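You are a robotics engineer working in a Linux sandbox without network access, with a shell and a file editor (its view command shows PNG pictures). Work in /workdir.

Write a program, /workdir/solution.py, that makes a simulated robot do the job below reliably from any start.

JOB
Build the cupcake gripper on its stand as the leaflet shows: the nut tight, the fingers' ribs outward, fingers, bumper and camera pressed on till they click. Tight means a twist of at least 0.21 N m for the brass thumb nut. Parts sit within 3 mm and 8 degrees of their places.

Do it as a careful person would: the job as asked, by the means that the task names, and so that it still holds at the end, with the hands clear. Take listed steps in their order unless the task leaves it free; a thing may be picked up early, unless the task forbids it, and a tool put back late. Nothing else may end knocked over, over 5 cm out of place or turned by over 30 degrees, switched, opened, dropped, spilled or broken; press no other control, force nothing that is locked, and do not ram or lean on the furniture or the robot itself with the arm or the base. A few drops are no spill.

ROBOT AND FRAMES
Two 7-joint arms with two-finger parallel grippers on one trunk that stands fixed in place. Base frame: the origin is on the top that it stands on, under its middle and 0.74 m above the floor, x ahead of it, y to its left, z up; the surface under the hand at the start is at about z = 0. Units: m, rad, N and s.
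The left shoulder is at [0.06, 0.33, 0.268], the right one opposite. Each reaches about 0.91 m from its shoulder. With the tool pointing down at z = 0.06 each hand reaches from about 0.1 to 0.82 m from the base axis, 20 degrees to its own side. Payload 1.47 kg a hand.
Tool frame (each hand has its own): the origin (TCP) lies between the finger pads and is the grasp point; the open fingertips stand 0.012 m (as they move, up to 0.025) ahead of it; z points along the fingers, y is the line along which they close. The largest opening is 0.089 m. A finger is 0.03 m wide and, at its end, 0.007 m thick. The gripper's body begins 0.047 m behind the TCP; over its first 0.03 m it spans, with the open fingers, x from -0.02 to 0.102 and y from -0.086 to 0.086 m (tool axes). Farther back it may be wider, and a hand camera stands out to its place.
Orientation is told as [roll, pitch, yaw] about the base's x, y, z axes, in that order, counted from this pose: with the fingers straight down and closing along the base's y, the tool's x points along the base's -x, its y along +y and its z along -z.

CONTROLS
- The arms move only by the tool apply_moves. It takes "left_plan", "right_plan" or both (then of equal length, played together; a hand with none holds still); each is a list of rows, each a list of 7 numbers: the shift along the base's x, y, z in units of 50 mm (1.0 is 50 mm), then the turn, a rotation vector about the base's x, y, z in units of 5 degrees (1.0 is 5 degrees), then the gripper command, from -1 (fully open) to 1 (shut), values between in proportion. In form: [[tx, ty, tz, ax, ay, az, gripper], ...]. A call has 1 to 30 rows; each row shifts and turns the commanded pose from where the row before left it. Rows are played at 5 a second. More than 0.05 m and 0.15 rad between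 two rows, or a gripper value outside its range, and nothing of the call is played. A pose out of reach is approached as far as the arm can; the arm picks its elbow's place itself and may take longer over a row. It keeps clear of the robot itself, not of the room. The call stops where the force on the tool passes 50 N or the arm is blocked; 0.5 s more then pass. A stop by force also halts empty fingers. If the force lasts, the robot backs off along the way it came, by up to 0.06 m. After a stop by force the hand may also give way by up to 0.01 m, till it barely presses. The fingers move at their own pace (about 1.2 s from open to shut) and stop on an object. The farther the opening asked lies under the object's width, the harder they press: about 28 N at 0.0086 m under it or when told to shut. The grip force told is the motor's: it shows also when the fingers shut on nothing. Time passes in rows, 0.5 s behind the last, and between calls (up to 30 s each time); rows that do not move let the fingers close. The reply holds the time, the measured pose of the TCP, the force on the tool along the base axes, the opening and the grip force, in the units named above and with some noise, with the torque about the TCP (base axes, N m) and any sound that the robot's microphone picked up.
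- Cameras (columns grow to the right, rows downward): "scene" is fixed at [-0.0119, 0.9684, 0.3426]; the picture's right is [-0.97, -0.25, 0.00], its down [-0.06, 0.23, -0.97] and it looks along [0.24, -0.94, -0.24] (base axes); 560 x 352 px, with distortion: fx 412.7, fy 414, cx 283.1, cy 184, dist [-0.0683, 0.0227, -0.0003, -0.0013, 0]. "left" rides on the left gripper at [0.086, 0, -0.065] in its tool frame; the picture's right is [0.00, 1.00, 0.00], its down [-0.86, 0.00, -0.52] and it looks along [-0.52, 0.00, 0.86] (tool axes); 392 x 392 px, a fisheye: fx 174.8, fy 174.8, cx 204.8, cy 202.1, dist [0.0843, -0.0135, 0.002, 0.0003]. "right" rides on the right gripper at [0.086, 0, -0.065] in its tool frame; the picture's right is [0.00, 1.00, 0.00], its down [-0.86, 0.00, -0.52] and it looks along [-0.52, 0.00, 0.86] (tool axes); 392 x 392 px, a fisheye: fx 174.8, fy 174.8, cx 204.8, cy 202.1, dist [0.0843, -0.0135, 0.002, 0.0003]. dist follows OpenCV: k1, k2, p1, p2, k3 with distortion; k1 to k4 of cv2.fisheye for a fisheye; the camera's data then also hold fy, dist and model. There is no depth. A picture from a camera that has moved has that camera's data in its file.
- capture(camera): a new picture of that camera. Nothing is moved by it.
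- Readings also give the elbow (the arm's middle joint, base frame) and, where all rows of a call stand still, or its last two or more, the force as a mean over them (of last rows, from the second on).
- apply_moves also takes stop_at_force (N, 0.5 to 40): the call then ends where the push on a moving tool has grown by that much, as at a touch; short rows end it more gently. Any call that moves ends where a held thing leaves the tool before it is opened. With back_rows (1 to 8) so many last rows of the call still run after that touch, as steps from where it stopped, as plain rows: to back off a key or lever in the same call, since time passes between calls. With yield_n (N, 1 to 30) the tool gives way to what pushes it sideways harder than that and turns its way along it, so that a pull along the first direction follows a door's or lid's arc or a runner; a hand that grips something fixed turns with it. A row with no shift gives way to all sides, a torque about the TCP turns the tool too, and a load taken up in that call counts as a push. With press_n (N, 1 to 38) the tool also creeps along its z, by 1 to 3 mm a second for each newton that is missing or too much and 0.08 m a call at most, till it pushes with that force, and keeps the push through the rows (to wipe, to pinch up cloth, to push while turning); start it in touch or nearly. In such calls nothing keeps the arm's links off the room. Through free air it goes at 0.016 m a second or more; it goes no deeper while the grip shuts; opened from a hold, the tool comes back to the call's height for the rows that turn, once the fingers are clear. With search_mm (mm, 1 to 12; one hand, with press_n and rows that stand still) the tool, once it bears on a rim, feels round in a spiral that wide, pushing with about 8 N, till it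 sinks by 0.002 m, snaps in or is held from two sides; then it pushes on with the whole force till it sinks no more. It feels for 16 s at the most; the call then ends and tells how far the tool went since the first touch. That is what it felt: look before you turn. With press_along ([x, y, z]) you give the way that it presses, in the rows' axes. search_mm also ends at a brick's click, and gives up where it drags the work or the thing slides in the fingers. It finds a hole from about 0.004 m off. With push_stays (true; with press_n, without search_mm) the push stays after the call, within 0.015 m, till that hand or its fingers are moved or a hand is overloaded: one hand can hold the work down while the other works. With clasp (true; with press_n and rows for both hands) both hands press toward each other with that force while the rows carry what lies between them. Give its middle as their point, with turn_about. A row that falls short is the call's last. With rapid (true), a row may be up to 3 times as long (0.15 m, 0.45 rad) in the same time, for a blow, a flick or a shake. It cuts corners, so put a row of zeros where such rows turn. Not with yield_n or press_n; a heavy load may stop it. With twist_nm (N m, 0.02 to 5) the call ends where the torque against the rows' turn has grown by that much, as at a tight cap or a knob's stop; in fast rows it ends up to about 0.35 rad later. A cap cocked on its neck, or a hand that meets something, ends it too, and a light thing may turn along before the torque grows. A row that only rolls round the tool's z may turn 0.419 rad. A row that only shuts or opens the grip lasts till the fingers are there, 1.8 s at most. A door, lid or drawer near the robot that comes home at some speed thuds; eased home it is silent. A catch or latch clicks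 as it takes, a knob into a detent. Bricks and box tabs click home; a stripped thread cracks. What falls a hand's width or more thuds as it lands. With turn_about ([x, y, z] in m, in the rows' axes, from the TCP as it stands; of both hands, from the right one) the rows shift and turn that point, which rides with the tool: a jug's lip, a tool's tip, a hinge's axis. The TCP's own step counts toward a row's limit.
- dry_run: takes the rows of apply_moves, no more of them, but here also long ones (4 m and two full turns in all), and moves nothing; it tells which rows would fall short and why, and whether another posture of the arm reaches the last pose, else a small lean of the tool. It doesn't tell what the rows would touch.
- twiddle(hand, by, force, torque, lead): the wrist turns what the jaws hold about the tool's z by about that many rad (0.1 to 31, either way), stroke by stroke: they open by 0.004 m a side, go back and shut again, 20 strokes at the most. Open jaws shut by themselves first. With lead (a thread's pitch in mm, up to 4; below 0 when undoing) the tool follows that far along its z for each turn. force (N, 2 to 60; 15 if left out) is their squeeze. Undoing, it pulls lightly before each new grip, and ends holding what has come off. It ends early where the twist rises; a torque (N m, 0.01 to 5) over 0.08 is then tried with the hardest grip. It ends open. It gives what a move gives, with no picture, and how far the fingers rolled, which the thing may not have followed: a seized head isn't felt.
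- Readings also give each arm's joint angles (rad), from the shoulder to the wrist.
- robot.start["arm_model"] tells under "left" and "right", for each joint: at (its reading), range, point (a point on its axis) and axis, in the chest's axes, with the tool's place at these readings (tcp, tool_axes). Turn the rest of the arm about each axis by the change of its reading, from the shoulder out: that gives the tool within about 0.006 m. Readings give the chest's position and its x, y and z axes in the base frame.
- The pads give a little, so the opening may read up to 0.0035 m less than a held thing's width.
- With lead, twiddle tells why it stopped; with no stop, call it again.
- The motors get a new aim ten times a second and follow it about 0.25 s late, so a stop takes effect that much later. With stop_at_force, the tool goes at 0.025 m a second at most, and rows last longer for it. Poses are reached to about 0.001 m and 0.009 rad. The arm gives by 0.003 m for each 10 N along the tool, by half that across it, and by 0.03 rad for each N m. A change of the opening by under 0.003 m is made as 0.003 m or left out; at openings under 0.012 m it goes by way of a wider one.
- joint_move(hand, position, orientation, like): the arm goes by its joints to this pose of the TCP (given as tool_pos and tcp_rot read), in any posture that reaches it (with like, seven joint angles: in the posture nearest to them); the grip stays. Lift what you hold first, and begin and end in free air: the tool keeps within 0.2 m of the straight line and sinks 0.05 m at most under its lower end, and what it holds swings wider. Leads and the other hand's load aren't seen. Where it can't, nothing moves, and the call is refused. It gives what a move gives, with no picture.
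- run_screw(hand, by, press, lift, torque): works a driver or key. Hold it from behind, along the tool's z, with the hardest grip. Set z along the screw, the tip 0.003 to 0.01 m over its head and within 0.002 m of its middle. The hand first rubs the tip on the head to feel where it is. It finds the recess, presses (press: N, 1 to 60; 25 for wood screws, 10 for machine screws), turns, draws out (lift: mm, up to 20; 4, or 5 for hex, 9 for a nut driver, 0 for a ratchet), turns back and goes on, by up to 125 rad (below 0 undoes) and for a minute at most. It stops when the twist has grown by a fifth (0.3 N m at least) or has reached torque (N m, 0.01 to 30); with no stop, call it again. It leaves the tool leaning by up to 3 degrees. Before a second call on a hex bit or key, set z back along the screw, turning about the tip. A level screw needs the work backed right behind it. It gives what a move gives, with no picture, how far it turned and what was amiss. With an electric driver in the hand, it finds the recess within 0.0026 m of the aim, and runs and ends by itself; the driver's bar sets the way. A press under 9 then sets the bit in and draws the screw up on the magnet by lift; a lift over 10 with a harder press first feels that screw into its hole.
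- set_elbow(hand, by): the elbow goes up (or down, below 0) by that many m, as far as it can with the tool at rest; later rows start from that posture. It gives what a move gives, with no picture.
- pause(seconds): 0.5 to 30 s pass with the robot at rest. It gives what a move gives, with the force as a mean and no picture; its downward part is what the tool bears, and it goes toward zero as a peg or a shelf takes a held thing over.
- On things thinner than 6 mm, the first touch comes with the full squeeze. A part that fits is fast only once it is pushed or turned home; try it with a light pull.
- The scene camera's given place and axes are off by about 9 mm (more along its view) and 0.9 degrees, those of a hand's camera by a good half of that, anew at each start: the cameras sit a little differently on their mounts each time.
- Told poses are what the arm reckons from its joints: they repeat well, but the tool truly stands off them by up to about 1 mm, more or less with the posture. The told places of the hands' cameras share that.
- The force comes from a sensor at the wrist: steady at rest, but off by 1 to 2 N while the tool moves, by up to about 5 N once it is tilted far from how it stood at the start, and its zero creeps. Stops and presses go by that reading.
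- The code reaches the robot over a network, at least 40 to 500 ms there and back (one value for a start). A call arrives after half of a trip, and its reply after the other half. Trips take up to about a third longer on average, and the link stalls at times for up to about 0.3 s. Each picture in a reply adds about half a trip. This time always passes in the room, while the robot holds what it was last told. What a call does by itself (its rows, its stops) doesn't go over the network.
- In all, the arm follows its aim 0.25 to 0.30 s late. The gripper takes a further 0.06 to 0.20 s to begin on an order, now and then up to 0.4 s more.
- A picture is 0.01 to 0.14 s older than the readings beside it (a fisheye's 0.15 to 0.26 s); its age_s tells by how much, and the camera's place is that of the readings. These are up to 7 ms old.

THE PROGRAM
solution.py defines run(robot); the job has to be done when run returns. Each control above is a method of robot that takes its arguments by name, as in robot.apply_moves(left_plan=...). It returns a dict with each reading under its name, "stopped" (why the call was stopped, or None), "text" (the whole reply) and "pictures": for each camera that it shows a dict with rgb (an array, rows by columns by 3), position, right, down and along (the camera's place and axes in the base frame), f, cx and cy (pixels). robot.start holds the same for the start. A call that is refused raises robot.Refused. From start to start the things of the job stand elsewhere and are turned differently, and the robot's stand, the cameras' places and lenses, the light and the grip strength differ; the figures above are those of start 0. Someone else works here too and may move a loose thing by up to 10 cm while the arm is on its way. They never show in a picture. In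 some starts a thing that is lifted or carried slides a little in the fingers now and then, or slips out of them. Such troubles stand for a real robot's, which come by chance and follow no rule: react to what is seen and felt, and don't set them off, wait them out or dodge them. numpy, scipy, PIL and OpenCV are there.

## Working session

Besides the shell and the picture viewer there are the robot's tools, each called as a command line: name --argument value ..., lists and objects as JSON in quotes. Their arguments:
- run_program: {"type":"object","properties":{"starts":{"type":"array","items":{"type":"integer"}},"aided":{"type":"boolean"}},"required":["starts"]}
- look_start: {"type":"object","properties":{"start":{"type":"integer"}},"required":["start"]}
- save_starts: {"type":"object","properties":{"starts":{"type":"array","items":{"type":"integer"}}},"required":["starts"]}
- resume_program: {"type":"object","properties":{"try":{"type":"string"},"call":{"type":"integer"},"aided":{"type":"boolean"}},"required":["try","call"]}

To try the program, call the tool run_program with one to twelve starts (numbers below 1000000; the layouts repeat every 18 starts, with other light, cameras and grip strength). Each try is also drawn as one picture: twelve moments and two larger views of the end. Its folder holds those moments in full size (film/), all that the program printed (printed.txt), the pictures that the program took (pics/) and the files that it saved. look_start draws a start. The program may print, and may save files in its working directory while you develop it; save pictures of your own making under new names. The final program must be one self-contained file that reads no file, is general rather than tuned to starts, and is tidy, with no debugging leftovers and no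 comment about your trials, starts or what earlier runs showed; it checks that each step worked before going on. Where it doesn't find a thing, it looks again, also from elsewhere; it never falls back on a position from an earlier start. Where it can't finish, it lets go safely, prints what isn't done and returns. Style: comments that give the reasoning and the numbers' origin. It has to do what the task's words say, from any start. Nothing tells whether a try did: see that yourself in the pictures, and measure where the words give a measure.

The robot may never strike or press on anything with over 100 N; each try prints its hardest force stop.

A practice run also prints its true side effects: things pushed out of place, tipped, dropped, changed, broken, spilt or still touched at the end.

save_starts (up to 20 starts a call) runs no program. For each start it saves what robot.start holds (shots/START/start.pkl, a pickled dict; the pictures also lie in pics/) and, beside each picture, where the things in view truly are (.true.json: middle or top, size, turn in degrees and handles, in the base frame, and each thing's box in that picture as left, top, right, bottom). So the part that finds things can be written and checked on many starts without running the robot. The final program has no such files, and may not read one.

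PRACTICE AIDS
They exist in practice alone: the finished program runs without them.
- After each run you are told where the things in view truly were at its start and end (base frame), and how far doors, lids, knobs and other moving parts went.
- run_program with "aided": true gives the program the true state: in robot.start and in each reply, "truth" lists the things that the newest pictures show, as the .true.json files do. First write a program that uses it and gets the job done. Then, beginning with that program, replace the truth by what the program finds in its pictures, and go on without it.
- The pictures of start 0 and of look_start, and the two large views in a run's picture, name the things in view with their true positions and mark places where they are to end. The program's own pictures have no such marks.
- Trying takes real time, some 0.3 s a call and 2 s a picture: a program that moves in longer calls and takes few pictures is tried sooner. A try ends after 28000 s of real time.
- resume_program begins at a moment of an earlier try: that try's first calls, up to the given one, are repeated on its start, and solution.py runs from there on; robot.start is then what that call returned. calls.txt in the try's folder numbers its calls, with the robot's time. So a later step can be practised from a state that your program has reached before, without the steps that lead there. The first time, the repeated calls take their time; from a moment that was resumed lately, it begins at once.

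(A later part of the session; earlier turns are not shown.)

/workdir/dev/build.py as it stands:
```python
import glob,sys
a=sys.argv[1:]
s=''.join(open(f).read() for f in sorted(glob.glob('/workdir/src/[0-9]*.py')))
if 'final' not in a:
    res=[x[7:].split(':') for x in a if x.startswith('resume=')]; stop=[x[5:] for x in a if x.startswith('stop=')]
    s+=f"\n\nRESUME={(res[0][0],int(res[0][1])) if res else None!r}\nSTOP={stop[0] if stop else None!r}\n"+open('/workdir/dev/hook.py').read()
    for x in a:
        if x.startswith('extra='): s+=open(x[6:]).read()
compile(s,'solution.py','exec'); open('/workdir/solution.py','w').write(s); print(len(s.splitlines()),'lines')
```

```bash
cd /workdir; cat src/45_scene.py
```

```text
# --------------------------------------------------------------------------
# What is known of the table
# --------------------------------------------------------------------------

CELL = 0.02
CELLS = np.stack(np.meshgrid(np.arange(-0.24, 1.0, CELL), np.arange(-0.8, 0.81, CELL), [0.0], indexing='ij'), -1)[:, :, 0]
SIGHT_RANGE = 0.6       # from farther off the nut is under 8 pixels wide
WORKPLACE = 0.62        # radius about the stand; beyond it are other tables, with other jobs' parts
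SURE = 0.95             # an outline that matches less well may be the wrong way round
CLOSE = 0.27            # from nearer than this a part's place is good to 1 or 2 mm


def blobs(patch, painted, kind):
    """The masks of the painted spots that aren't too small for a part of that kind."""
    labels, _ = ndimage.label(ndimage.binary_opening(painted))
    areas = np.bincount(labels.ravel())[1:] * patch.step ** 2
    return (labels == index + 1 for index in np.nonzero(areas > 0.15 * kind.shape.radius ** 2)[0])


class Scene:
    """The fixed things and the parts, kept up to date with every picture."""

    def __init__(self):
        self.stand = self.leaflet = self.board = None
        self.board_matches, self.board_votes = [], 0
        self.parts = []
        self.seen = np.zeros(CELLS.shape[:2], bool)     # searched for parts
        self.votes = np.zeros(CELLS.shape[:2], int)     # above 0 where the pictures show table top

    @property
    def bare(self):
        return self.votes > 0

    def things(self, *without):
        fixed = [self.stand, self.board] + ([self.leaflet, Thing(BENCH, self.leaflet.pose)] if self.leaflet else [])
        return ROBOT_BODY + [t for t in fixed + self.parts if t and t not in without]

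    def of_kind(self, kind, fitted=None):
        return [p for p in self.parts if p.kind is kind and fitted in (None, p.fitted)]

    def all_fitted(self, kind):
        return len(self.of_kind(kind, fitted=True)) == kind.count

    def missing(self):
        return [kind for kind in KINDS.values() if len(self.of_kind(kind)) < kind.count]

    def in_range(self, points):
        return np.linalg.norm((points - self.stand.middle)[..., :2], axis=-1) < WORKPLACE

    def on_table(self, kind, spot):
        near = np.linalg.norm((CELLS - spot)[..., :2], axis=-1) < kind.shape.radius + 0.03
        return self.bare[near].any() or self.level_at(spot)[0] > 0

    def tops(self):
        """What a dropped part may land on, the plate and the board: (frame, half sizes and height)."""
        plate = self.stand.pose @ flat(0, 0, 45 * DEG), np.array([6 * HOLE_PITCH, 6 * HOLE_PITCH, PLATE_TOP])
        return [plate] + ([(self.board.pose, BOARD.corners.max(0))] if self.board else [])

    def level_at(self, points, inset=0.0):
        """The height of what lies under points: of the table, the plate or the board."""
        return np.max([size[2] * (abs(carried(inverse(top), points)[..., :2]) < size[:2] - inset).all(-1)
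                       for top, size in self.tops()], axis=0)

    def update(self, view, in_hand=None):
        """A held part that has turned in the jaws looks like one more on the table, so its kind isn't sought."""
        for part in [p for p in self.parts if not p.fitted]:
            if self.all_fitted(part.kind) or not self.follow(part, view) or not self.on_table(part.kind, part.middle):
                self.parts.remove(part)
        self.discover(view, [kind for kind in KINDS.values() if kind is not in_hand and not self.all_fitted(kind)])

    def find_board(self, view):
        """One match may be chance, or a slot off where the board is partly hidden. So the place
        counts that most views agree on, two at the least; five settle it."""
        if self.board_votes < 5:
            score, pose = board_match(view, self.things(self.board))
            if score > 0.55 and self.in_range(pose[:3, 3]):
                self.board_matches.append((score, pose))
                self.board_votes, _, pose = max(
                    ((sum(np.linalg.norm((other - pose)[:3, 3]) < 0.015 for _, other in self.board_matches), score, pose)
                     for score, pose in self.board_matches), key=lambda match: match[:2])
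                self.board = Thing(BOARD, pose) if self.board_votes > 1 else None

    def forget_doubtful(self, part):
        """A shadow, or a finger's black foot, is now and then taken for a part. Those next to a
        part that overlap it or are one too many are forgotten; a near look finds real ones again."""
        for other in [p for p in self.parts if p is not part and not p.fitted]:
            gap = other.distance(carried(part.pose, part.kind.skin)).min()
            if gap < -2 * MM or (gap < 0.08 and len(self.of_kind(other.kind)) > other.kind.count):
                self.parts.remove(other)

    def sight(self, view, kind, spot, without=None, level=0.0, around=0.03):
        half, others = kind.shape.radius + around, self.things(without)
        if level == PLATE_TOP and 'white' in kind.paints:
            return PlateSight(view, spot, half, others, self.tops()[0][0])
        return Sight(view, spot, half, kind.paints, others, level)

    def follow(self, part, view):
        """Corrects a part's pose by a view; False if that shows it isn't there."""
        kind, distance = part.kind, np.linalg.norm(part.middle - view.eye)
        if distance > SIGHT_RANGE or (part.middle - view.eye) @ view.pose[:3, 2] < 0.3 * distance:
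            return True
        sight = self.sight(view, kind, part.middle, part, self.level_at(part.middle)[0])
        match, visible = sight.agreement(kind.shape, part.pose)
        if isinstance(sight, PlateSight) and part.seen_from <= CLOSE and (match > 0.65 or visible < 0.6):
            return True         # the holes are too far apart to tell more than that it is still there
        # A glint on something black can pass for a white part in shade, but not twice from near by.
        exposed = sight.agreement(kind.shape, part.pose, strict=True)[1]
        if distance < CLOSE and not part.sights and visible < 0.5 * exposed > 0.25:
            return False
        distance /= min(1, visible + 0.3)       # a view of half of it is worth less
        if visible < 0.4 or distance > max(part.seen_from, 0.2):
            return visible * (0.45 - match) < 0.15      # the more of it shows, the better it has to match
        pose = refine([sight], kind.shape, part.pose, freedoms_of(kind, part.pose))[0]
        refined = sight.agreement(kind.shape, pose, strict=True)[0]
        if match < 0.6 or (refined > 0.88 and part.apart(pose) > 4 * MM):       # it has been moved
            part.sights = []
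        # One picture can mislead: from afar, end-on, in shade or with a glint. So which way round
        # the part lies is decided anew, together with the best near picture so far.
        sights = [sight] + part.sights
        if refined < SURE or distance < 0.8 * part.seen_from:
            rests = {kind.rest_of(part.pose), *([] if part.handled else kind.usual)}
            pose = self.recognise(sights, kind, part.middle, sorted(rests))
        if pose is None:        # what was only made out from afar has to stand up to a near look
            return visible * (0.6 - match) < 0.15 and not distance < CLOSE < part.seen_from
        part.pose, part.seen_from = kind.twin(pose, part.pose), distance
        if distance < CLOSE:
            part.sights = [max(sights, key=lambda s: s.agreement(kind.shape, pose)[0])]
        return True

    def follow_hub(self, view):
        """The hub has about 2 degrees of play on the stand, and all that is on it turns along."""
        riders, axis = [p for p in self.parts if p.fitted and p.kind.name != 'camera'], self.stand.pose
        whole = Shape(*[Piece(carried(inverse(axis) @ p.pose, piece.corners) / MM, piece.paint)
                        for p in riders for piece in p.shape.pieces])
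        sight = Sight(view, riders[0].middle, 0.095, ['orange'], self.things(*riders), riders[0].pose[2, 3])
        pose = refine([sight], whole, axis)[0]
        play = yaw_of(inverse(axis) @ pose)
        if sight.agreement(whole, pose)[0] > 0.55 and abs(play) < 6 * DEG:
            for rider in riders:
                rider.pose = axis @ flat(0, 0, play) @ inverse(axis) @ rider.pose

    def shows_fitted(self, part, view):
        """False if a view shows that a fitted part isn't in its place."""
        self.follow_hub(view)
        sight = self.sight(view, part.kind, part.middle, part, level=part.pose[2, 3] + 0.012)
        match, visible = sight.agreement(part.shape, part.pose)
        return match > 0.5 or visible < 0.2

    def shows_seated(self, kind, seat, view):
        """Whether a view plainly shows a part in a seat, and not on the rim 13 mm above it."""
        sight = self.sight(view, kind, Thing(kind.shape, seat).middle, level=seat[2, 3] + 0.012)
        (match, visible), (on_rim, _) = (sight.agreement(kind.shape, shifted(seat, z * EZ)) for z in (0, 13 * MM))
        return visible > 0.3 and match > max(0.7, on_rim)

    def recognise(self, sights, kind, spot, rests):
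        """The pose of a part near a spot, or None; the first picture is the newest.
        Rests other than those given must fit clearly better."""
        pose, cost = identify(sights, kind, spot, rests)
        others = [r for r in range(len(kind.rests)) if r not in rests]
        near = np.linalg.norm(spot - sights[0].patch.view.eye) < CLOSE
        match = sights[0].agreement(kind.shape, pose, strict=True)[0]
        if others and match > 0.45 and (near or match < 0.7):
            other, other_cost = identify(sights, kind, spot, others)
            pose = other if other_cost < 0.7 * cost else pose
        pose = self.bedded(sights, kind, pose) if near else pose
        match, visible = sights[0].agreement(kind.shape, pose, strict=True)
        return pose if match > 0.7 and visible > 0.45 else None

    def bedded(self, sights, kind, pose):
        """A part that lies partly over the board or the plate leans on its edge, with its centre
        of mass as low as can be. The edges' places are known to about 5 mm."""
        for _ in range(3):
            points, centre = carried(pose, kind.skin), carried(pose, kind.mass_centre)[0]
            lifts = self.level_at(points, 5 * MM) - points[:, 2]
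            if abs(lifts.max()) < 4 * MM:
                break
            gains = np.column_stack([np.ones(len(points)), np.cross(points - centre, EZ)[:, :2]])
            rise, *tilt = linprog([1, 0, 0], -gains, -lifts, bounds=[(None, None), (-0.3, 0.3), (-0.3, 0.3)]).x
            pose = frame(turn([*tilt, 0]), centre + rise * EZ) @ shifted(pose, -centre)
            pose = refine(sights, kind.shape, pose, freedoms_of(kind, pose))[0]
        return pose

    def discover(self, view, kinds):
        """Looks for new parts: about as much paint as one or a few would show, with table around it."""
        patch, free = map_of(view, 12 * MM, view.eye[2] / 200, self.things())
        points = patch.points(*np.indices(free.shape)[::-1])
        free &= (np.linalg.norm(points - view.eye, axis=-1) < SIGHT_RANGE) & self.in_range(points)
        table, blue = (patch.evidence(paint) > 0.5 for paint in ('table', 'blue'))
        self.note_cells(patch, free, table)
        for kind in kinds:
            for blob in blobs(patch, free & (patch.evidence(kind.paints[0]) > 0.5), kind):
                away = cv2.distanceTransform((~blob).astype(np.uint8), cv2.DIST_L2, 3) * patch.step
                around = free & (away > 6 * MM) & (away < 25 * MM)
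                if blob.sum() * patch.step ** 2 > 10 * kind.shape.radius ** 2 or table[around].sum() < 0.5 * around.sum() + 5:
                    continue
                if kind.name == 'camera' and (free & blue)[away < 6 * MM].sum() > 0.1 * blob.sum():     # a finger's foot
                    continue
                spot = patch.points(*np.argwhere(blob & free).mean(0)[::-1]) if (blob & free).any() else None
                if spot is not None and self.on_table(kind, spot) and self.admit(view, kind, spot):
                    free &= ~patch.cover(self.parts[-1:], 4 * MM)

    def discover_raised(self, view, top, size):
        """Looks for the missing parts on one of the tops, where it is near the camera."""
        for kind in self.missing():
            whole = self.sight(view, kind, top[:3, 3], level=size[2], around=0.1)
            points = whole.patch.on_level(size[2] + 12 * MM)
            wanted = (self.level_at(points, -0.02) == size[2]) & (np.linalg.norm(points - view.eye, axis=-1) < CLOSE)
            for blob in blobs(whole.patch, wanted & ((whole.evidence * whole.free)[..., 0] > 0.7), kind):
                self.admit(view, kind, points[blob].mean(0), size[2])

    def admit(self, view, kind, spot, level=0.0):
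        """Takes up a new part near a spot, if its outline fits and there is room for it."""
        rests = range(len(kind.rests)) if level else kind.usual
        pose = self.recognise([self.sight(view, kind, spot, level=level)], kind, spot, rests)
        if pose is None or gaps(carried(pose[None], kind.skin), 0, self.things(), table=False)[0] <= -8 * MM:
            return False
        self.parts.append(Part(kind, pose, max(np.linalg.norm(spot - view.eye), 0.2)))
        return True

    def note_cells(self, patch, free, brown):
        """A lamp's glare gives the floor the table's colour, with a white spot in it. So brown only counts
        where it joins the stand's surroundings or known table, and the floor's yellow counts thrice against it."""
        cols, rows = np.round(patch.spots(CELLS.reshape(-1, 3) + 12 * MM * EZ)).astype(int).T.reshape(2, *self.seen.shape)
        inside = (np.minimum(cols, rows) >= 0) & (np.maximum(cols, rows) < patch.size)
        at = rows[inside], cols[inside]
        known = self.bare | (np.linalg.norm(CELLS - self.stand.pose[:3, 3], axis=-1) < 0.16)
        areas = ndimage.label(ndimage.binary_opening(free & brown, iterations=2))[0][at]
        joined = np.isin(areas, areas[known[inside]]) & (areas > 0)
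        whole = cv2.distanceTransform(free.astype(np.uint8), cv2.DIST_L2, 3) * patch.step > CELL / 2
        self.seen[inside] |= whole[at] & (joined | (areas == 0))
        self.votes[inside] += joined - 3 * (free & ~brown & (patch.evidence('brass') > 0))[at]

    def clearance(self, *without):
        """How far each cell is from the nearest thing, up to 0.13 m."""
        points = CELLS.reshape(-1, 1, 3) + 8 * MM * EZ
        return gaps(points, 0, self.things(*without), 0.13, table=False).reshape(CELLS.shape[:2])

    def free_spots(self, part):
        """Other places to set a part down: on the table, with room around them, near the stand.
        Those within 0.2 m of a column come last, since the robot's guard may keep a hand from them."""
        room = self.clearance(part)
        on_table = ndimage.binary_erosion(ndimage.binary_fill_holes(self.bare | (room < 0.04)), iterations=3)
        cramped = sum(np.linalg.norm(CELLS - column.pose[:3, 3], axis=-1) < 0.2 for column in ROBOT_BODY[1:])
        scores = room - 0.25 * np.linalg.norm(CELLS - self.stand.pose[:3, 3], axis=-1) - 0.3 * cramped
        good = on_table & (room > part.kind.shape.radius + 0.015) & (CELLS[..., 0] > 0.15) \
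            & (np.linalg.norm(CELLS, axis=-1) < 0.65) & (np.linalg.norm(CELLS - part.middle, axis=-1) > 0.05)
        spots = []
        for cell in CELLS[good][np.argsort(-scores[good])]:
            if len(spots) < 6 and all(np.linalg.norm(cell - spot) > 0.09 for spot in spots):
                spots.append(cell)
        return spots
```

```bash
cd /workdir; sed -n 280,302p src/80_job.py; cat src/25_kinds.py; cat src/20_shapes.py
```

```text
            raise Retry(f'the {part.kind.name} is not where it was')
        way_in, way_out = ([part.pose @ inverse(planned) @ pose for pose in way] for way in (visit.way_in, visit.way_out))
        if self.room(hand).hand_gaps(through(way_in, 5 * MM)).min() < 0.3 * MM:
            raise Retry(f'there is less room at the {part.kind.name} than it seemed')
        try:
            self.approach(hand, way_in)
            # The jaws centre the part between them; along the pads it stays where it is.
            offset = (inverse(part.pose @ move.grip) @ body.tool(hand))[:3, 3] * (1, 0, 1)
            body.set_jaws(hand, move.pinch.shut)
            # A dropped part may stand on three corners; the jaws then hold it by two edges.
            part.askew = part.handled and 3 * MM <= body.width(hand) - move.pinch.width < 10 * MM
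            if not (part.askew or self.holds(hand, move.pinch)):
                self.failed.append((hand, visit.tool))
                raise Retry(f'the jaws shut to {body.width(hand) / MM:.1f} mm on the {part.kind.name}')
        except Retry:
            part.seen_from, part.handled, part.sights = 1, True, []
            part.misses += 1
            if body.width(hand) < 4 * MM or part.misses > 2:        # it may not be there at all: it has to be found anew
                self.scene.parts.remove(part)
            body.set_jaws(hand, visit.opening)
            body.move(hand, *way_in[-2::-1])
            self.look(hand)
            raise


class Pinch:
    """A way to take a part: the line that the jaws close along, a point on it between the
    pads, the width, and the half sizes of the patch of the part that the pads may bear on."""

    def __init__(self, axis, point, width, patch, reads=None, worth=1.0, wedged=False, shut=0):
        self.axis, self.point, self.width = unit(axis), np.array(point) * MM, width * MM
        self.reads = (reads or width) * MM      # the opening that is told while it is held
        self.worth, self.wedged, self.shut = worth, wedged, shut * MM       # shut: the opening to ask for
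        across = unit(np.cross(self.axis, EZ)) if abs(self.axis[2]) < 0.9 else EX
        grid = np.array(list(itertools.product(np.linspace(-1, 1, 9), repeat=2))) * patch * MM
        self.patch = grid @ np.array([across, np.cross(across, self.axis)])


def round_pinches(height, width, half_length, reads=None):
    """Across a round part, every 15 degrees."""
    return [Pinch(turn(a * EZ) @ EY, (0, 0, height), width, (0.5, half_length), reads)
            for a in np.arange(0, 180, 15) * DEG]


class Kind:
    """A kind of part. Its rests are the frames in which it can lie on a level top, the
    upright one first; `laid_out` are directions of it that may point down when it is laid out."""

    def __init__(self, name, count, shape, paints, period, laid_out, pinches):
        self.name, self.count, self.shape, self.paints = name, count, shape, paints
        self.period, self.pinches = period, pinches      # it looks the same turned by period; 0: round
        self.skin = shape.skin(5 * MM)
        weights = [p.hull.volume for p in shape.pieces]
        self.mass_centre = np.average([p.middle for p in shape.pieces], axis=0, weights=weights)
        self.rests = self.stable_frames()
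        self.usual = [self.rest_of(frame(levelling(down))) for down in laid_out]

    def stable_frames(self):
        """A face of the hull is a rest where any tilt of up to 15 degrees lifts the centre of mass."""
        arms, downs = self.shape.corners - self.mass_centre, [-EZ]
        reversible = len({p.paint for p in self.shape.pieces}) == 1 and self.name != 'bumper'
        too_flat = self.shape.corners[:, 2].max() < self.shape.radius / 2       # to stay on its edge
        tilts = np.array([turn(by * DEG * turn(a * EZ) @ EX) @ -EZ
                          for a in np.arange(0, 360, 10) * DEG for by in (0.5, 15)])
        for down in ConvexHull(arms).equations[:, :3]:
            if self.period == 0:
                down = np.array([np.hypot(down[0], down[1]), 0, down[2]])
                steady = abs(down[2]) < 0.01 or abs(down[2]) > 0.99
            else:
                steady = (arms @ (tilts @ levelling(down)).T).max(0).min() > (arms @ down).max()
            if steady and not too_flat and not (reversible and down[2] > 0.9) \
                    and max(down @ d for d in downs) < 0.98:
                downs.append(down)
        rots = [levelling(d) for d in downs]
        return [frame(r, (0, 0, -(self.shape.corners @ r[2]).min())) for r in rots]

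    def rest_of(self, pose):
        downs = np.array([r[2, :3] for r in self.rests])
        if self.period == 0:
            return int(np.argmin(abs(downs[:, 2] - pose[2, 2])))
        return int(np.argmax(downs @ pose[2, :3]))

    def twin(self, pose, old):
        """Of the poses that look the same as one, the nearest to an older one."""
        angle = rotation_between(pose, old) @ pose[:3, 2]
        return pose @ flat(0, 0, angle - (wrap(angle, self.period) if self.period else 0))

    def lying(self, rest, spot, yaw, level=0.0):
        """Its frame in a rest, with its middle over a spot."""
        pose = flat(0, 0, yaw, level) @ self.rests[rest]
        return shifted(pose, [*(spot[:2] - carried(pose, self.shape.middle)[0, :2]), 0])


KINDS = {k.name: k for k in (
    # Across a diagonal the pads wedge into the corners between the hub's arms and centre it.
    Kind('hub', 1, HUB, ['orange'], 90 * DEG, [-EZ],
         [Pinch((s, 1, 0), (0, 0, 7.5), 78, (15, 7.5), wedged=True) for s in (1, -1)]
         + [Pinch(turn(a * EZ) @ EY, turn(a * EZ) @ (46, 0, 7.5), 34, (15, 7.5), worth=0.6)
            for a in np.arange(4) * 90 * DEG]),
    Kind('mount', 4, MOUNT, ['white'], 360 * DEG, [-EZ],
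         [Pinch(EY, (0, 0, 21), 23.5, (13, 8)), Pinch(EX, (0, 0, 34), 12, (4, 3.5), worth=0.4),
          Pinch(EX, (-2.75, 0, 18.5), 50.5, (4, 4), worth=0.5), Pinch(EZ, (0, 0, 19), 38, (6, 4), worth=0.6)]),
    Kind('disc', 1, DISC, ['red'], 0, [-EZ], round_pinches(4.5, 56, 4.5)),
    Kind('nut', 1, NUT, ['brass'], 0, [-EZ],
         round_pinches(11, 29.2, 5) + [Pinch(EZ, (0, 0, 8), 16, (7, 7), worth=0.7)]),
    Kind('bumper', 1, BUMPER, ['green'], 0, [-EZ],
         round_pinches(8.5, 32, 8.5) + [Pinch(EZ, (0, 0, 8.5), 17, (10, 10), worth=0.7)]),
    # The fingers' rubber gives by 6 mm in the grip. Lengthwise a finger bends, so the jaws stop short.
    Kind('finger', 4, FINGER, ['blue', 'cool'], 360 * DEG, [EY, -EY],
         [Pinch(EY, (-3, 0, 42), 20, (8, 18), reads=14), Pinch(EX, (0, 0, 7), 24, (12, 6), reads=18),
          Pinch((1, 0, 0.12), (-3, 0, 34), 18, (10, 12), reads=12.5, worth=0.5),
          Pinch(EZ, (-8, 0, 38.5), 77.5, (4, 10), reads=66, worth=0.1, shut=64)]),
    Kind('camera', 1, CAMERA, ['black', 'grey'], 0, [EX],
         round_pinches(18.5, 24, 18) + [Pinch(EZ, (0, 0, 21.5), 43, (6, 6), worth=0.5)]))}


class Part(Thing):
    """A part of the job, as far as it is known."""

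    def __init__(self, kind, pose, seen_from):
        super().__init__(kind.shape, pose)
        self.kind, self.seen_from = kind, seen_from      # how far off the camera was
        self.fitted = False
        self.handled = False        # then it may lie in any rest
        self.askew = False          # the last grip found it wider than it seemed
        self.misses = 0             # how often a grip at it has failed
        self.slides = 0             # how often it was seen to have slid in the jaws
        self.sights = []            # the best near picture of it where it lies, if there is one

    def apart(self, pose):
        """How far a corner of it would move at most, if it took another pose."""
        return np.linalg.norm(carried(self.pose, self.shape.corners) - carried(pose, self.shape.corners), axis=1).max()


# --------------------------------------------------------------------------
# The things. Sizes are in mm, measured on the parts, the stand and the robot.
# Each part's frame has its origin under its middle, z up as it sits when built.
# --------------------------------------------------------------------------

HOLE_PITCH = 152 / 12 * MM  # the stand's 152 mm plate has 12 x 12 holes
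PLATE_TOP = 12 * MM
SLOT_RADIUS = 45 * MM       # of the hub's four slots, and so of mounts and fingers
PEG_RADIUS = 80 * MM        # of the camera's peg

# The stand's x axis runs along its bracket, over a corner of the plate.
BRACKET = box((0, 92), (-12.5, 12.5), (34, 40), 'metal')
STAND = Shape(slab([(107.8, 0), (0, 107.8), (-107.8, 0), (0, -107.8)], (0, 12), 2, 'metal'),
              rod(35, (12, 20), 'metal'), rod(25, (20, 50), 'metal'), rod(32, (50, 66), 'metal'),
              rod(11.3, (66, 80), 'metal', sides=4), rod(4, (80, 122), 'metal', sides=8),
              BRACKET, rod(4, (40, 50), 'metal', at=(80, 0), sides=8))
BOARD = Shape(box((-112, 112), (-33, 33), (0, 15), 'wood'))
# The leaflet is a card that leans back over its foot; its x axis points from its front to its back.
LEAFLET = Shape(slab([(0, 0), (193, 0), (145, 265), (138, 265)], (-210, 210), 1, 'white'))
# Behind the leaflet the table ends; a higher bench with tools on it follows (same frame).
BENCH = Shape(box((250, 1000), (-1200, 1200), (0, 120), 'wood'), box((520, 1000), (-1200, 1200), (120, 400), 'wood'))

HUB = Shape(box((-62.5, 62.5), (-17, 17), (0, 15), 'orange'),
            box((-17, 17), (-62.5, 62.5), (0, 15), 'orange'),
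            rod(40.5, (0, 15), 'orange', sides=4))
MOUNT = Shape(box((-9, 9), (-6, 6), (0, 13), 'white'),             # peg for the hub's slot
              box((-13, 13), (-11.75, 11.75), (13, 29), 'white'),  # body
              box((-28, -13), (-6, 6), (13, 19), 'white'),         # tongue, under the disc
              box((-6, 6), (-4, 4), (29, 38), 'white'),            # peg for the finger
              box((13, 22.5), (-3, 3), (18, 24), 'brass'))         # hose fitting
DISC = Shape(rod(28, (0, 9), 'red', sides=32))
NUT = Shape(rod(9, (0, 6), 'brass'), rod(14.6, (6, 16), 'brass'))
BUMPER = Shape(rod(16, (0, 17), 'green'))
CAMERA = Shape(rod(12, (0, 37), 'black'), rod(8.5, (37, 43), 'metal', sides=12),
               rod(6, (42.8, 43), 'black', sides=12))       # body, lens ring, glass
# A finger bends toward -x; these are (z, smooth side, tips of the ribs).
FINGER_PROFILE = [(11, -12, 10.5), (45, -12, 3.7), (60, -13.8, -0.5), (77, -17.3, -5.8)]
FINGER = Shape(box((-12, 12), (-12, 12), (0, 11), 'black'),
               *[slab([(a[1], a[0]), (a[2], a[0]), (b[1], b[0]), (b[2], b[0])], (-10, 10), 1, 'blue')
                 for a, b in zip(FINGER_PROFILE, FINGER_PROFILE[1:])])

# The robot's camera mast between the arms, and an arm's foot and column.
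MAST = Shape(rod(52, (0, 45), 'black', sides=12), box((-40, 40), (-35, 35), (45, 80), 'black'),
             box((-105, 70), (-32, 32), (75, 115), 'black'),
             slab([(-12, 110), (38, 110), (-155, 830), (-205, 830)], (-22, 22), 1, 'black'),
             box((-260, -60), (-90, 90), (760, 950), 'black'))
COLUMN = Shape(rod(63, (0, 10), 'white', sides=16), rod(47, (10, 330), 'white', sides=16),
               box((-95, -40), (-15, 15), (15, 50), 'white'))

# The gripper in its tool frame, and one jaw with its links, counted from the pad's tip.
OPEN = 0.0887
CAMERA_AT = np.array([86, 0, -65]) * MM
PAD_HALF_WIDTH, PAD_LENGTH = 15 * MM, 37 * MM
PALM = Shape(Piece([(x * sx, y * sy, z) for x, y, z in ((24, 49, -49), (35, 49, -135), (37, 38, -160))
                    for sx in (-1, 1) for sy in (-1, 1)], 'white'),
             box((-58, -30), (-16, 16), (-119, -83), 'black'),
             slab([(73, -78), (101, -63), (113, -85), (86, -100)], (-18, 18), 1, 'black'),
             slab([(36, -128), (36, -117), (80, -88), (86, -98)], (-12, 12), 1, 'black'))
BARE_PALM = Shape(PALM.pieces[0])        # without the camera
JAW = Shape(slab([(0, 0), (7, 0), (11, -37), (0, -37)], (-15, 15), 0, 'black'),
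            Piece([(s * x, y, z) for x, y, z in ((15, 0, -37), (15, 14, -37), (15, 22, -50), (15, 0, -54),
                                                 (8, 46, -74), (8, 42, -84)) for s in (-1, 1)], 'black'))


def tip_ahead(opening):
    """How far the fingertips stand ahead of the TCP: they swing on 55 mm links."""
    return np.sqrt(0.055 ** 2 - (opening / 2 - 0.0089) ** 2) - 0.030


def jaw_frames(opening):
    return [frame(np.diag([side, side, 1.0]), (0, side * opening / 2, tip_ahead(opening)))
            for side in (1, -1)]


def gripper_things(tool, opening, palm=PALM):
    return [Thing(palm, tool)] + [Thing(JAW, tool @ jaw) for jaw in jaw_frames(opening)]
```

```bash
cd /workdir; cat src/35_fit.py; cat dev/rep.py; cat tmp/v87.py; cat tmp/x_slip.py
```

```text
# --------------------------------------------------------------------------
# Finding a shape's pose: draw it, and move it till it covers its paint in the pictures
# --------------------------------------------------------------------------

class Sight:
    """One picture's evidence for some paints around a place. Pixels don't count where another
    thing could hide the shape (it reaches above `level`) or be taken for it."""

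    def __init__(self, view, centre, half, paints, others, level=0.0, size=None):
        pixel = np.linalg.norm(centre - view.eye) / view.data['f']
        self.patch = Patch(view, centre, half, size or int(np.clip(2.4 * half / pixel, 48, 128)))
        self.paints, self.level, self.softness = paints, level, 0.9 * pixel / self.patch.step
        self.evidence = np.dstack([self.patch.evidence(p) for p in paints])
        free = self.patch.shown & ~self.patch.cover(view.own, 2 * MM + 2 * pixel)

        def disturbs(paint):
            alike = 'grey' if paint in GREYS else paint
            return lambda piece, top: top > level + 3 * MM or shows_as(piece.paint, alike)
        self.free = np.dstack([free & ~self.patch.cover(others, 0.5 * MM + 1.5 * pixel, disturbs(p))
                               for p in paints]).astype(np.float32)
        self.weight = self.free
        if 'white' in paints and level == 0:
            # A white face in shade looks just like a shadow on the table, so dark pixels hardly count.
            light = self.patch.rgb.mean(-1, keepdims=True)
            self.weight = self.free * (1 - 0.85 * ramp(light / (np.median(light) + 1e-3), 0.9, 0.7) * (1 - self.evidence))

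    def drawn(self, shape, pose):
        return blurred(self.patch.draw(shape, pose, self.paints), self.softness)

    def misfit(self, shape, pose):
        return self.weight * (self.drawn(shape, pose) - self.evidence)

    def agreement(self, shape, pose, strict=False):
        """How well the shape covers its paint (1 at best), and which share of it can be seen.
        If strict, dark pixels don't get the benefit of the doubt."""
        drawn, weight = self.drawn(shape, pose), self.free if strict else self.weight
        near = weight * (blurred(drawn.max(-1), 3 * MM / self.patch.step) > 0.05)[..., None]
        both = (near * drawn * self.evidence).sum()
        return (2 * both / ((near * (drawn ** 2 + self.evidence ** 2)).sum() + 1e-6),
                (weight * drawn).sum() / (drawn.sum() + 1e-6))

    def best_shift(self, shape, pose):
        """The pose moved over the table to where it covers most paint, and what it gains."""
        reach = self.patch.size // 4
        gain = np.pad(self.weight * (2 * self.evidence - 1), ((reach, reach), (reach, reach), (0, 0)))
        scores = cv2.matchTemplate(gain, self.patch.draw(shape, pose, self.paints), cv2.TM_CCORR)
        row, col = np.unravel_index(scores.argmax(), scores.shape)
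        middle, eye = carried(pose, shape.middle), self.patch.view.eye
        ray = self.patch.points(*(self.patch.spots(middle)[0] + (col - reach, row - reach))) - eye
        return shifted(pose, eye + ray * (middle[0, 2] - eye[2]) / ray[2] - middle[0]), scores.max()


class PlateSight(Sight):
    """On the grey plate a white part shows only by its brass and by the holes that it hides. So a
    square of the grid counts as white unless its hole is darker than all around it. The holes
    only show that well from within 35 degrees of straight above."""

    def __init__(self, view, centre, half, others, plate):
        super().__init__(view, centre, half, ['white', 'brass'], others, PLATE_TOP)
        cells = np.floor(carried(inverse(plate), self.patch.on_level(PLATE_TOP))[..., :2] / HOLE_PITCH) + 0.5
        holes = plate[:3, 3] + PLATE_TOP * EZ + HOLE_PITCH * cells @ plate[:3, :2].T
        ring = [view.colours(holes + 5 * MM * turn(a * EZ) @ EX)[0].mean(-1) for a in np.arange(0, 360, 60) * DEG]
        hidden = ramp(view.colours(holes)[0].mean(-1) / (np.min(ring, axis=0) + 1), 0.75, 0.95)
        holed = (abs(cells).max(-1) < 6) & (abs(cells).min(-1) < 5)     # the corners have screws
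        holed &= np.linalg.norm(holes - view.eye, axis=-1) * np.cos(35 * DEG) < view.eye[2] - PLATE_TOP
        self.evidence[holed, 0], self.free[holed, 0] = hidden[holed], self.free[holed, 1]


ON_TABLE = np.eye(6)[[0, 1, 5]]     # freedoms as (shift, turn): along x and y, about z


def refine(sights, shape, pose, freedoms=ON_TABLE):
    """Gauss-Newton steps on the misfit, first widely blurred. Gives the pose and its cost."""
    step = 0.7 * max(s.patch.step for s in sights)
    scaled = freedoms * step * np.repeat([1, 1.5 / shape.radius], 3)

    def moved(start, amounts):
        twist, middle = amounts @ scaled, carried(start, shape.middle)[0]
        return frame(turn(twist[3:]), middle + twist[:3]) @ shifted(start, -middle)

    def misfit(at, blur):
        return np.concatenate([blurred(s.misfit(shape, at), blur).ravel() for s in sights])

    for blur in (2.5, 0.7):
        error = misfit(pose, blur)
        for _ in range(8):
            slopes = np.array([misfit(moved(pose, a), blur) - misfit(moved(pose, -a), blur)
                               for a in np.eye(len(scaled))]) / 2
            normal = slopes @ slopes.T
            amounts = -np.linalg.solve(normal + (0.003 * normal.max() + 1e-6) * np.eye(len(scaled)), slopes @ error)
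            trial = moved(pose, amounts.clip(-5, 5))
            trial_error = misfit(trial, blur)
            if trial_error @ trial_error >= error @ error:
                break
            pose, error = trial, trial_error
            if abs(amounts).max() < 0.08:
                break
    return pose, float(error @ error)


def freedoms_of(kind, pose):
    return ON_TABLE[:2] if kind.period == 0 and abs(pose[2, 2]) > 0.9 else ON_TABLE


def identify(sights, kind, spot, rests):
    """The best pose of a part near a spot, over the given rests and all turns, and its cost."""
    trials = []
    for rest in rests:
        on_end = abs(kind.rests[rest][2, 2]) > 0.9
        period = kind.period if on_end and kind.period < 6 else 360 * DEG
        for yaw in np.arange(0, max(period, 0.01), 15 * DEG):
            pose, gain = sights[0].best_shift(kind.shape, kind.lying(rest, spot, yaw, sights[0].level))
            trials.append((-gain, rest, yaw, pose))
    chosen = []
    for _, rest, yaw, pose in sorted(trials, key=lambda t: t[0]):
        rivals = [y for r, y, _ in chosen if r == rest]
        if len(rivals) < (3 if len(rests) < 3 else 2) and all(abs(wrap(yaw - y)) > 50 * DEG for y in rivals):
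            chosen.append((rest, yaw, pose))
    return min((refine(sights, kind.shape, pose, freedoms_of(kind, pose)) for _, _, pose in chosen),
               key=lambda result: result[1])
exec(open('/workdir/dev/load.py').read())
import time
_h=open('/workdir/dev/hook.py').read(); exec(_h[_h.index('def _restore'):_h.index('def _after')]); exec(_h[_h.index('def _ps'):_h.index('def _saw')])
def loadrun(r): return pickle.load(open(glob.glob(f'/workdir/runs/{r}*')[0]+'/dev.pkl','rb'))
class Fake:
    class Refused(Exception): pass
    def __init__(s,st): s.start={**st['reading'],**st['start']}
def job_at(st):
    j=Job(Fake(st)); _restore(j,st); return j
def entry(D,n): return min(D['log'],key=lambda e:abs(e['n']-n))
def replay(e):
    j=job_at(e['state']); j.robot.capture=lambda camera:{'pictures':{camera:e['pic']}}
    return j,j.view(e['hand'])
def panel(s,things,N=300,gain=1.0):
    z=max(1,round(N/s.patch.size)); a=cv2.resize(overlay(s.patch,things,zoom=z+1,gain=gain),(N,N),interpolation=cv2.INTER_AREA)
    e=np.zeros((s.patch.size,)*2+(3,)); e[...,1]=s.evidence[...,0]; e[...,2]=s.evidence[...,-1] if len(s.paints)>1 else 0; e[...,0]=0.6*(1-s.weight[...,0])
    return [a,cv2.resize((e*255).astype('u1'),(N,N),interpolation=cv2.INTER_NEAREST)]
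def lab(im,t):
    im=np.ascontiguousarray(im); cv2.putText(im,t,(3,14),0,0.45,(255,255,255),1); return im
def truth_parts(e,name=None):
    return [Part(*truepose(t),0) for t in e['truth'] or [] if any(n in t['name'] for n in KINDS) and 'leaf' not in t['name'] and (name is None or truepose(t)[0].name==name)]
exec(open('dev/rep.py').read())
from PIL import Image
D=loadrun('043_start87'); k=KINDS['mount']; rows=[]
for e in D['log']:
    if not 120<e['n']<275 or e['state']['held']: continue
    T=[t for t in e['truth'] or [] if 'mount' in t['name'] and t['tilt']>30]
    if not T: continue
    j,v=replay(e); c=np.array(T[0]['centre'])
    if np.linalg.norm(c-v.eye)>0.27: continue
    P=[p for p in j.scene.parts if np.linalg.norm(p.middle-c)<0.03]
    s=j.scene.sight(v,k,c,P[0] if P else None)
    R=[identify([s],k,c,[r]) for r in range(8)]
    print(e['n'],(v.eye-c).round(2),T[0]['tilt'],' '.join('r%d %.0f/%.2f'%(r,R[r][1],s.agreement(k.shape,R[r][0],strict=True)[0]) for r in range(8)))
    if len(rows)<6:
        p=Patch(v,c,0.04,260)
        rows.append(np.vstack([lab(p.rgb.clip(0,255).astype('u1'),str(e['n'])),overlay(p,[Thing(k.shape,R[0][0])]),overlay(p,[Thing(k.shape,R[2][0])]),panel(s,[],260)[1]]))
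Image.fromarray(np.hstack(rows)).save('tmp/v87.png')

_RNG=np.random.default_rng(); _PLAN={}
for _name in _RNG.choice(['mount','mount','mount','finger','finger','nut','bumper','camera','disc'],4,replace=False):
    _PLAN.setdefault(str(_name),[]).append(str(_RNG.choice(['board','plate','plate','board','tumble'] if _name!='camera' else ['board','tumble'])))
def _force(j,rest):
    b,s=j.body,j.scene; hand,part,pinch,grip=j.held; k=part.kind; rng=_RNG
    if not _PLAN.get(k.name) or (k.count>1 and rng.random()<0.5) or getattr(j,'_recovering',0): return
    top=_PLAN[k.name][0]; P=j.planner(part)
    for _ in range(40):
        h=rng.uniform(0.004,0.03)
        if top=='board' and s.board: spot=carried(s.board.pose,np.array([[rng.uniform(-0.1,0.1),rng.uniform(-0.028,0.028),0]]))[0]; lv=0.015
        elif top=='plate':
            a=rng.uniform(0.9,5.4); spot=carried(s.stand.pose,np.array([[np.cos(a),np.sin(a),0]])*rng.uniform(0.055,0.095))[0]; lv=0.012
            if s.stand.distance(spot[None]+[0,0,0.006])[0]>0.0: continue
        else: spot=P.spots[rng.integers(len(P.spots))]; lv=0; h=rng.uniform(0.05,0.09)
        goal=k.lying(rest,spot,rng.uniform(0,6.28),lv+h)
        if top=='tumble':
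            c=carried(goal,k.shape.middle)[0]; goal=frame(turn(rng.uniform(0.4,0.9)*turn(rng.uniform(0,6.28)*EZ)@EX),c)@shifted(goal,-c)
        if gaps(carried(goal[None],k.skin),0,P.things)[0]<0.002: continue
        leave=P.leaves(hand,k,pinch,grip,goal,DANGLE)
        if not leave or not P.is_open(leave,Part(k,goal,0),pinch,grip,False): continue
        if P.room(hand,pinch.reads,load=carried(inverse(grip),k.skin)).hand_gaps(through(leave.way_in)).min()<0.001: continue
        _PLAN[k.name].pop(0)
        j.bring(hand,leave.first); b.move(hand,leave.tool,stop_at_force=4); b.set_jaws(hand,leave.opening); b.move(hand,leave.way_out[-1])
        b.view(hand); ts=[t for t in j.robot.truth or [] if k.name in t['name'].split()[-1]]
        t=min(ts,key=lambda t:np.linalg.norm((t['centre']-spot)[:2])) if ts else None
        raise Retry(f"FORCED {k.name} {top} "+(f"{(np.array(t['centre'])*1000).round().tolist()} tilt {t['tilt']}" if t else ''))
_before(Job,'put_on',lambda j,step,move:_force(j,0))
_before(Job,'set_down',lambda j,visit,goal:_force(j,j.held[1].kind.rest_of(goal)))
_old_rec=Job.recover
def _rec(j):
    j._recovering=1
    try: return _old_rec(j)
    finally: j._recovering=0
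Job.recover=_rec
_old_dr=Scene.discover_raised
def _dr(s,v,*a):
    was=list(s.parts); _old_dr(s,v,*a)
    for p in s.parts:
        if p not in was: _tr('    + RAISED',_ps(p),_err(p,_J[0].robot.truth))
Scene.discover_raised=_dr
```

```bash
cd /workdir; export OMP_NUM_THREADS=1; python3 dev/build.py >/dev/null; time python3 tmp/v87.py
```

```text
129 [0.03 0.   0.2 ] 142 r0 84/0.94 r1 127/0.90 r2 32/0.97 r3 132/0.87 r4 122/0.92 r5 84/0.94 r6 144/0.90 r7 26/0.97
134 [-0.03  0.03  0.17] 142 r0 74/0.95 r1 101/0.93 r2 55/0.96 r3 88/0.93 r4 113/0.91 r5 117/0.93 r6 81/0.93 r7 94/0.94
149 [0.14 0.   0.1 ] 141 r0 35/0.95 r1 297/0.81 r2 153/0.87 r3 307/0.80 r4 30/0.97 r5 99/0.89 r6 42/0.93 r7 112/0.93
153 [0.09 0.   0.15] 141 r0 37/0.97 r1 242/0.85 r2 161/0.85 r3 237/0.83 r4 45/0.98 r5 64/0.95 r6 46/0.98 r7 162/0.84
179 [0.04 0.08 0.17] 141 r0 45/0.97 r1 157/0.84 r2 153/0.84 r3 179/0.82 r4 41/0.98 r5 64/0.95 r6 50/0.97 r7 150/0.84
183 [0.04 0.08 0.15] 141 r0 40/0.96 r1 158/0.83 r2 153/0.83 r3 184/0.82 r4 34/0.98 r5 63/0.94 r6 43/0.98 r7 151/0.82
208 [0.09 0.01 0.17] 141 r0 37/0.96 r1 207/0.82 r2 150/0.85 r3 220/0.82 r4 41/0.98 r5 57/0.95 r6 53/0.97 r7 144/0.84
212 [0.09 0.01 0.15] 141 r0 36/0.97 r1 226/0.83 r2 157/0.85 r3 219/0.83 r4 42/0.98 r5 62/0.95 r6 47/0.98 r7 157/0.84
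236 [-0.    0.09  0.17] 141 r0 47/0.97 r1 168/0.84 r2 152/0.84 r3 178/0.82 r4 45/0.98 r5 52/0.95 r6 51/0.97 r7 146/0.84
240 [-0.01  0.08  0.15] 141 r0 36/0.97 r1 186/0.84 r2 145/0.84 r3 180/0.82 r4 34/0.98 r5 44/0.95 r6 45/0.97 r7 142/0.83
265 [0.07 0.05 0.17] 141 r0 52/0.96 r1 174/0.84 r2 155/0.85 r3 188/0.83 r4 51/0.98 r5 70/0.95 r6 60/0.97 r7 150/0.85
269 [0.07 0.05 0.15] 141 r0 47/0.96 r1 168/0.83 r2 144/0.85 r3 187/0.82 r4 42/0.98 r5 66/0.95 r6 52/0.97 r7 147/0.84
real	0m8.430s
user	0m8.305s
sys	0m0.108s
```

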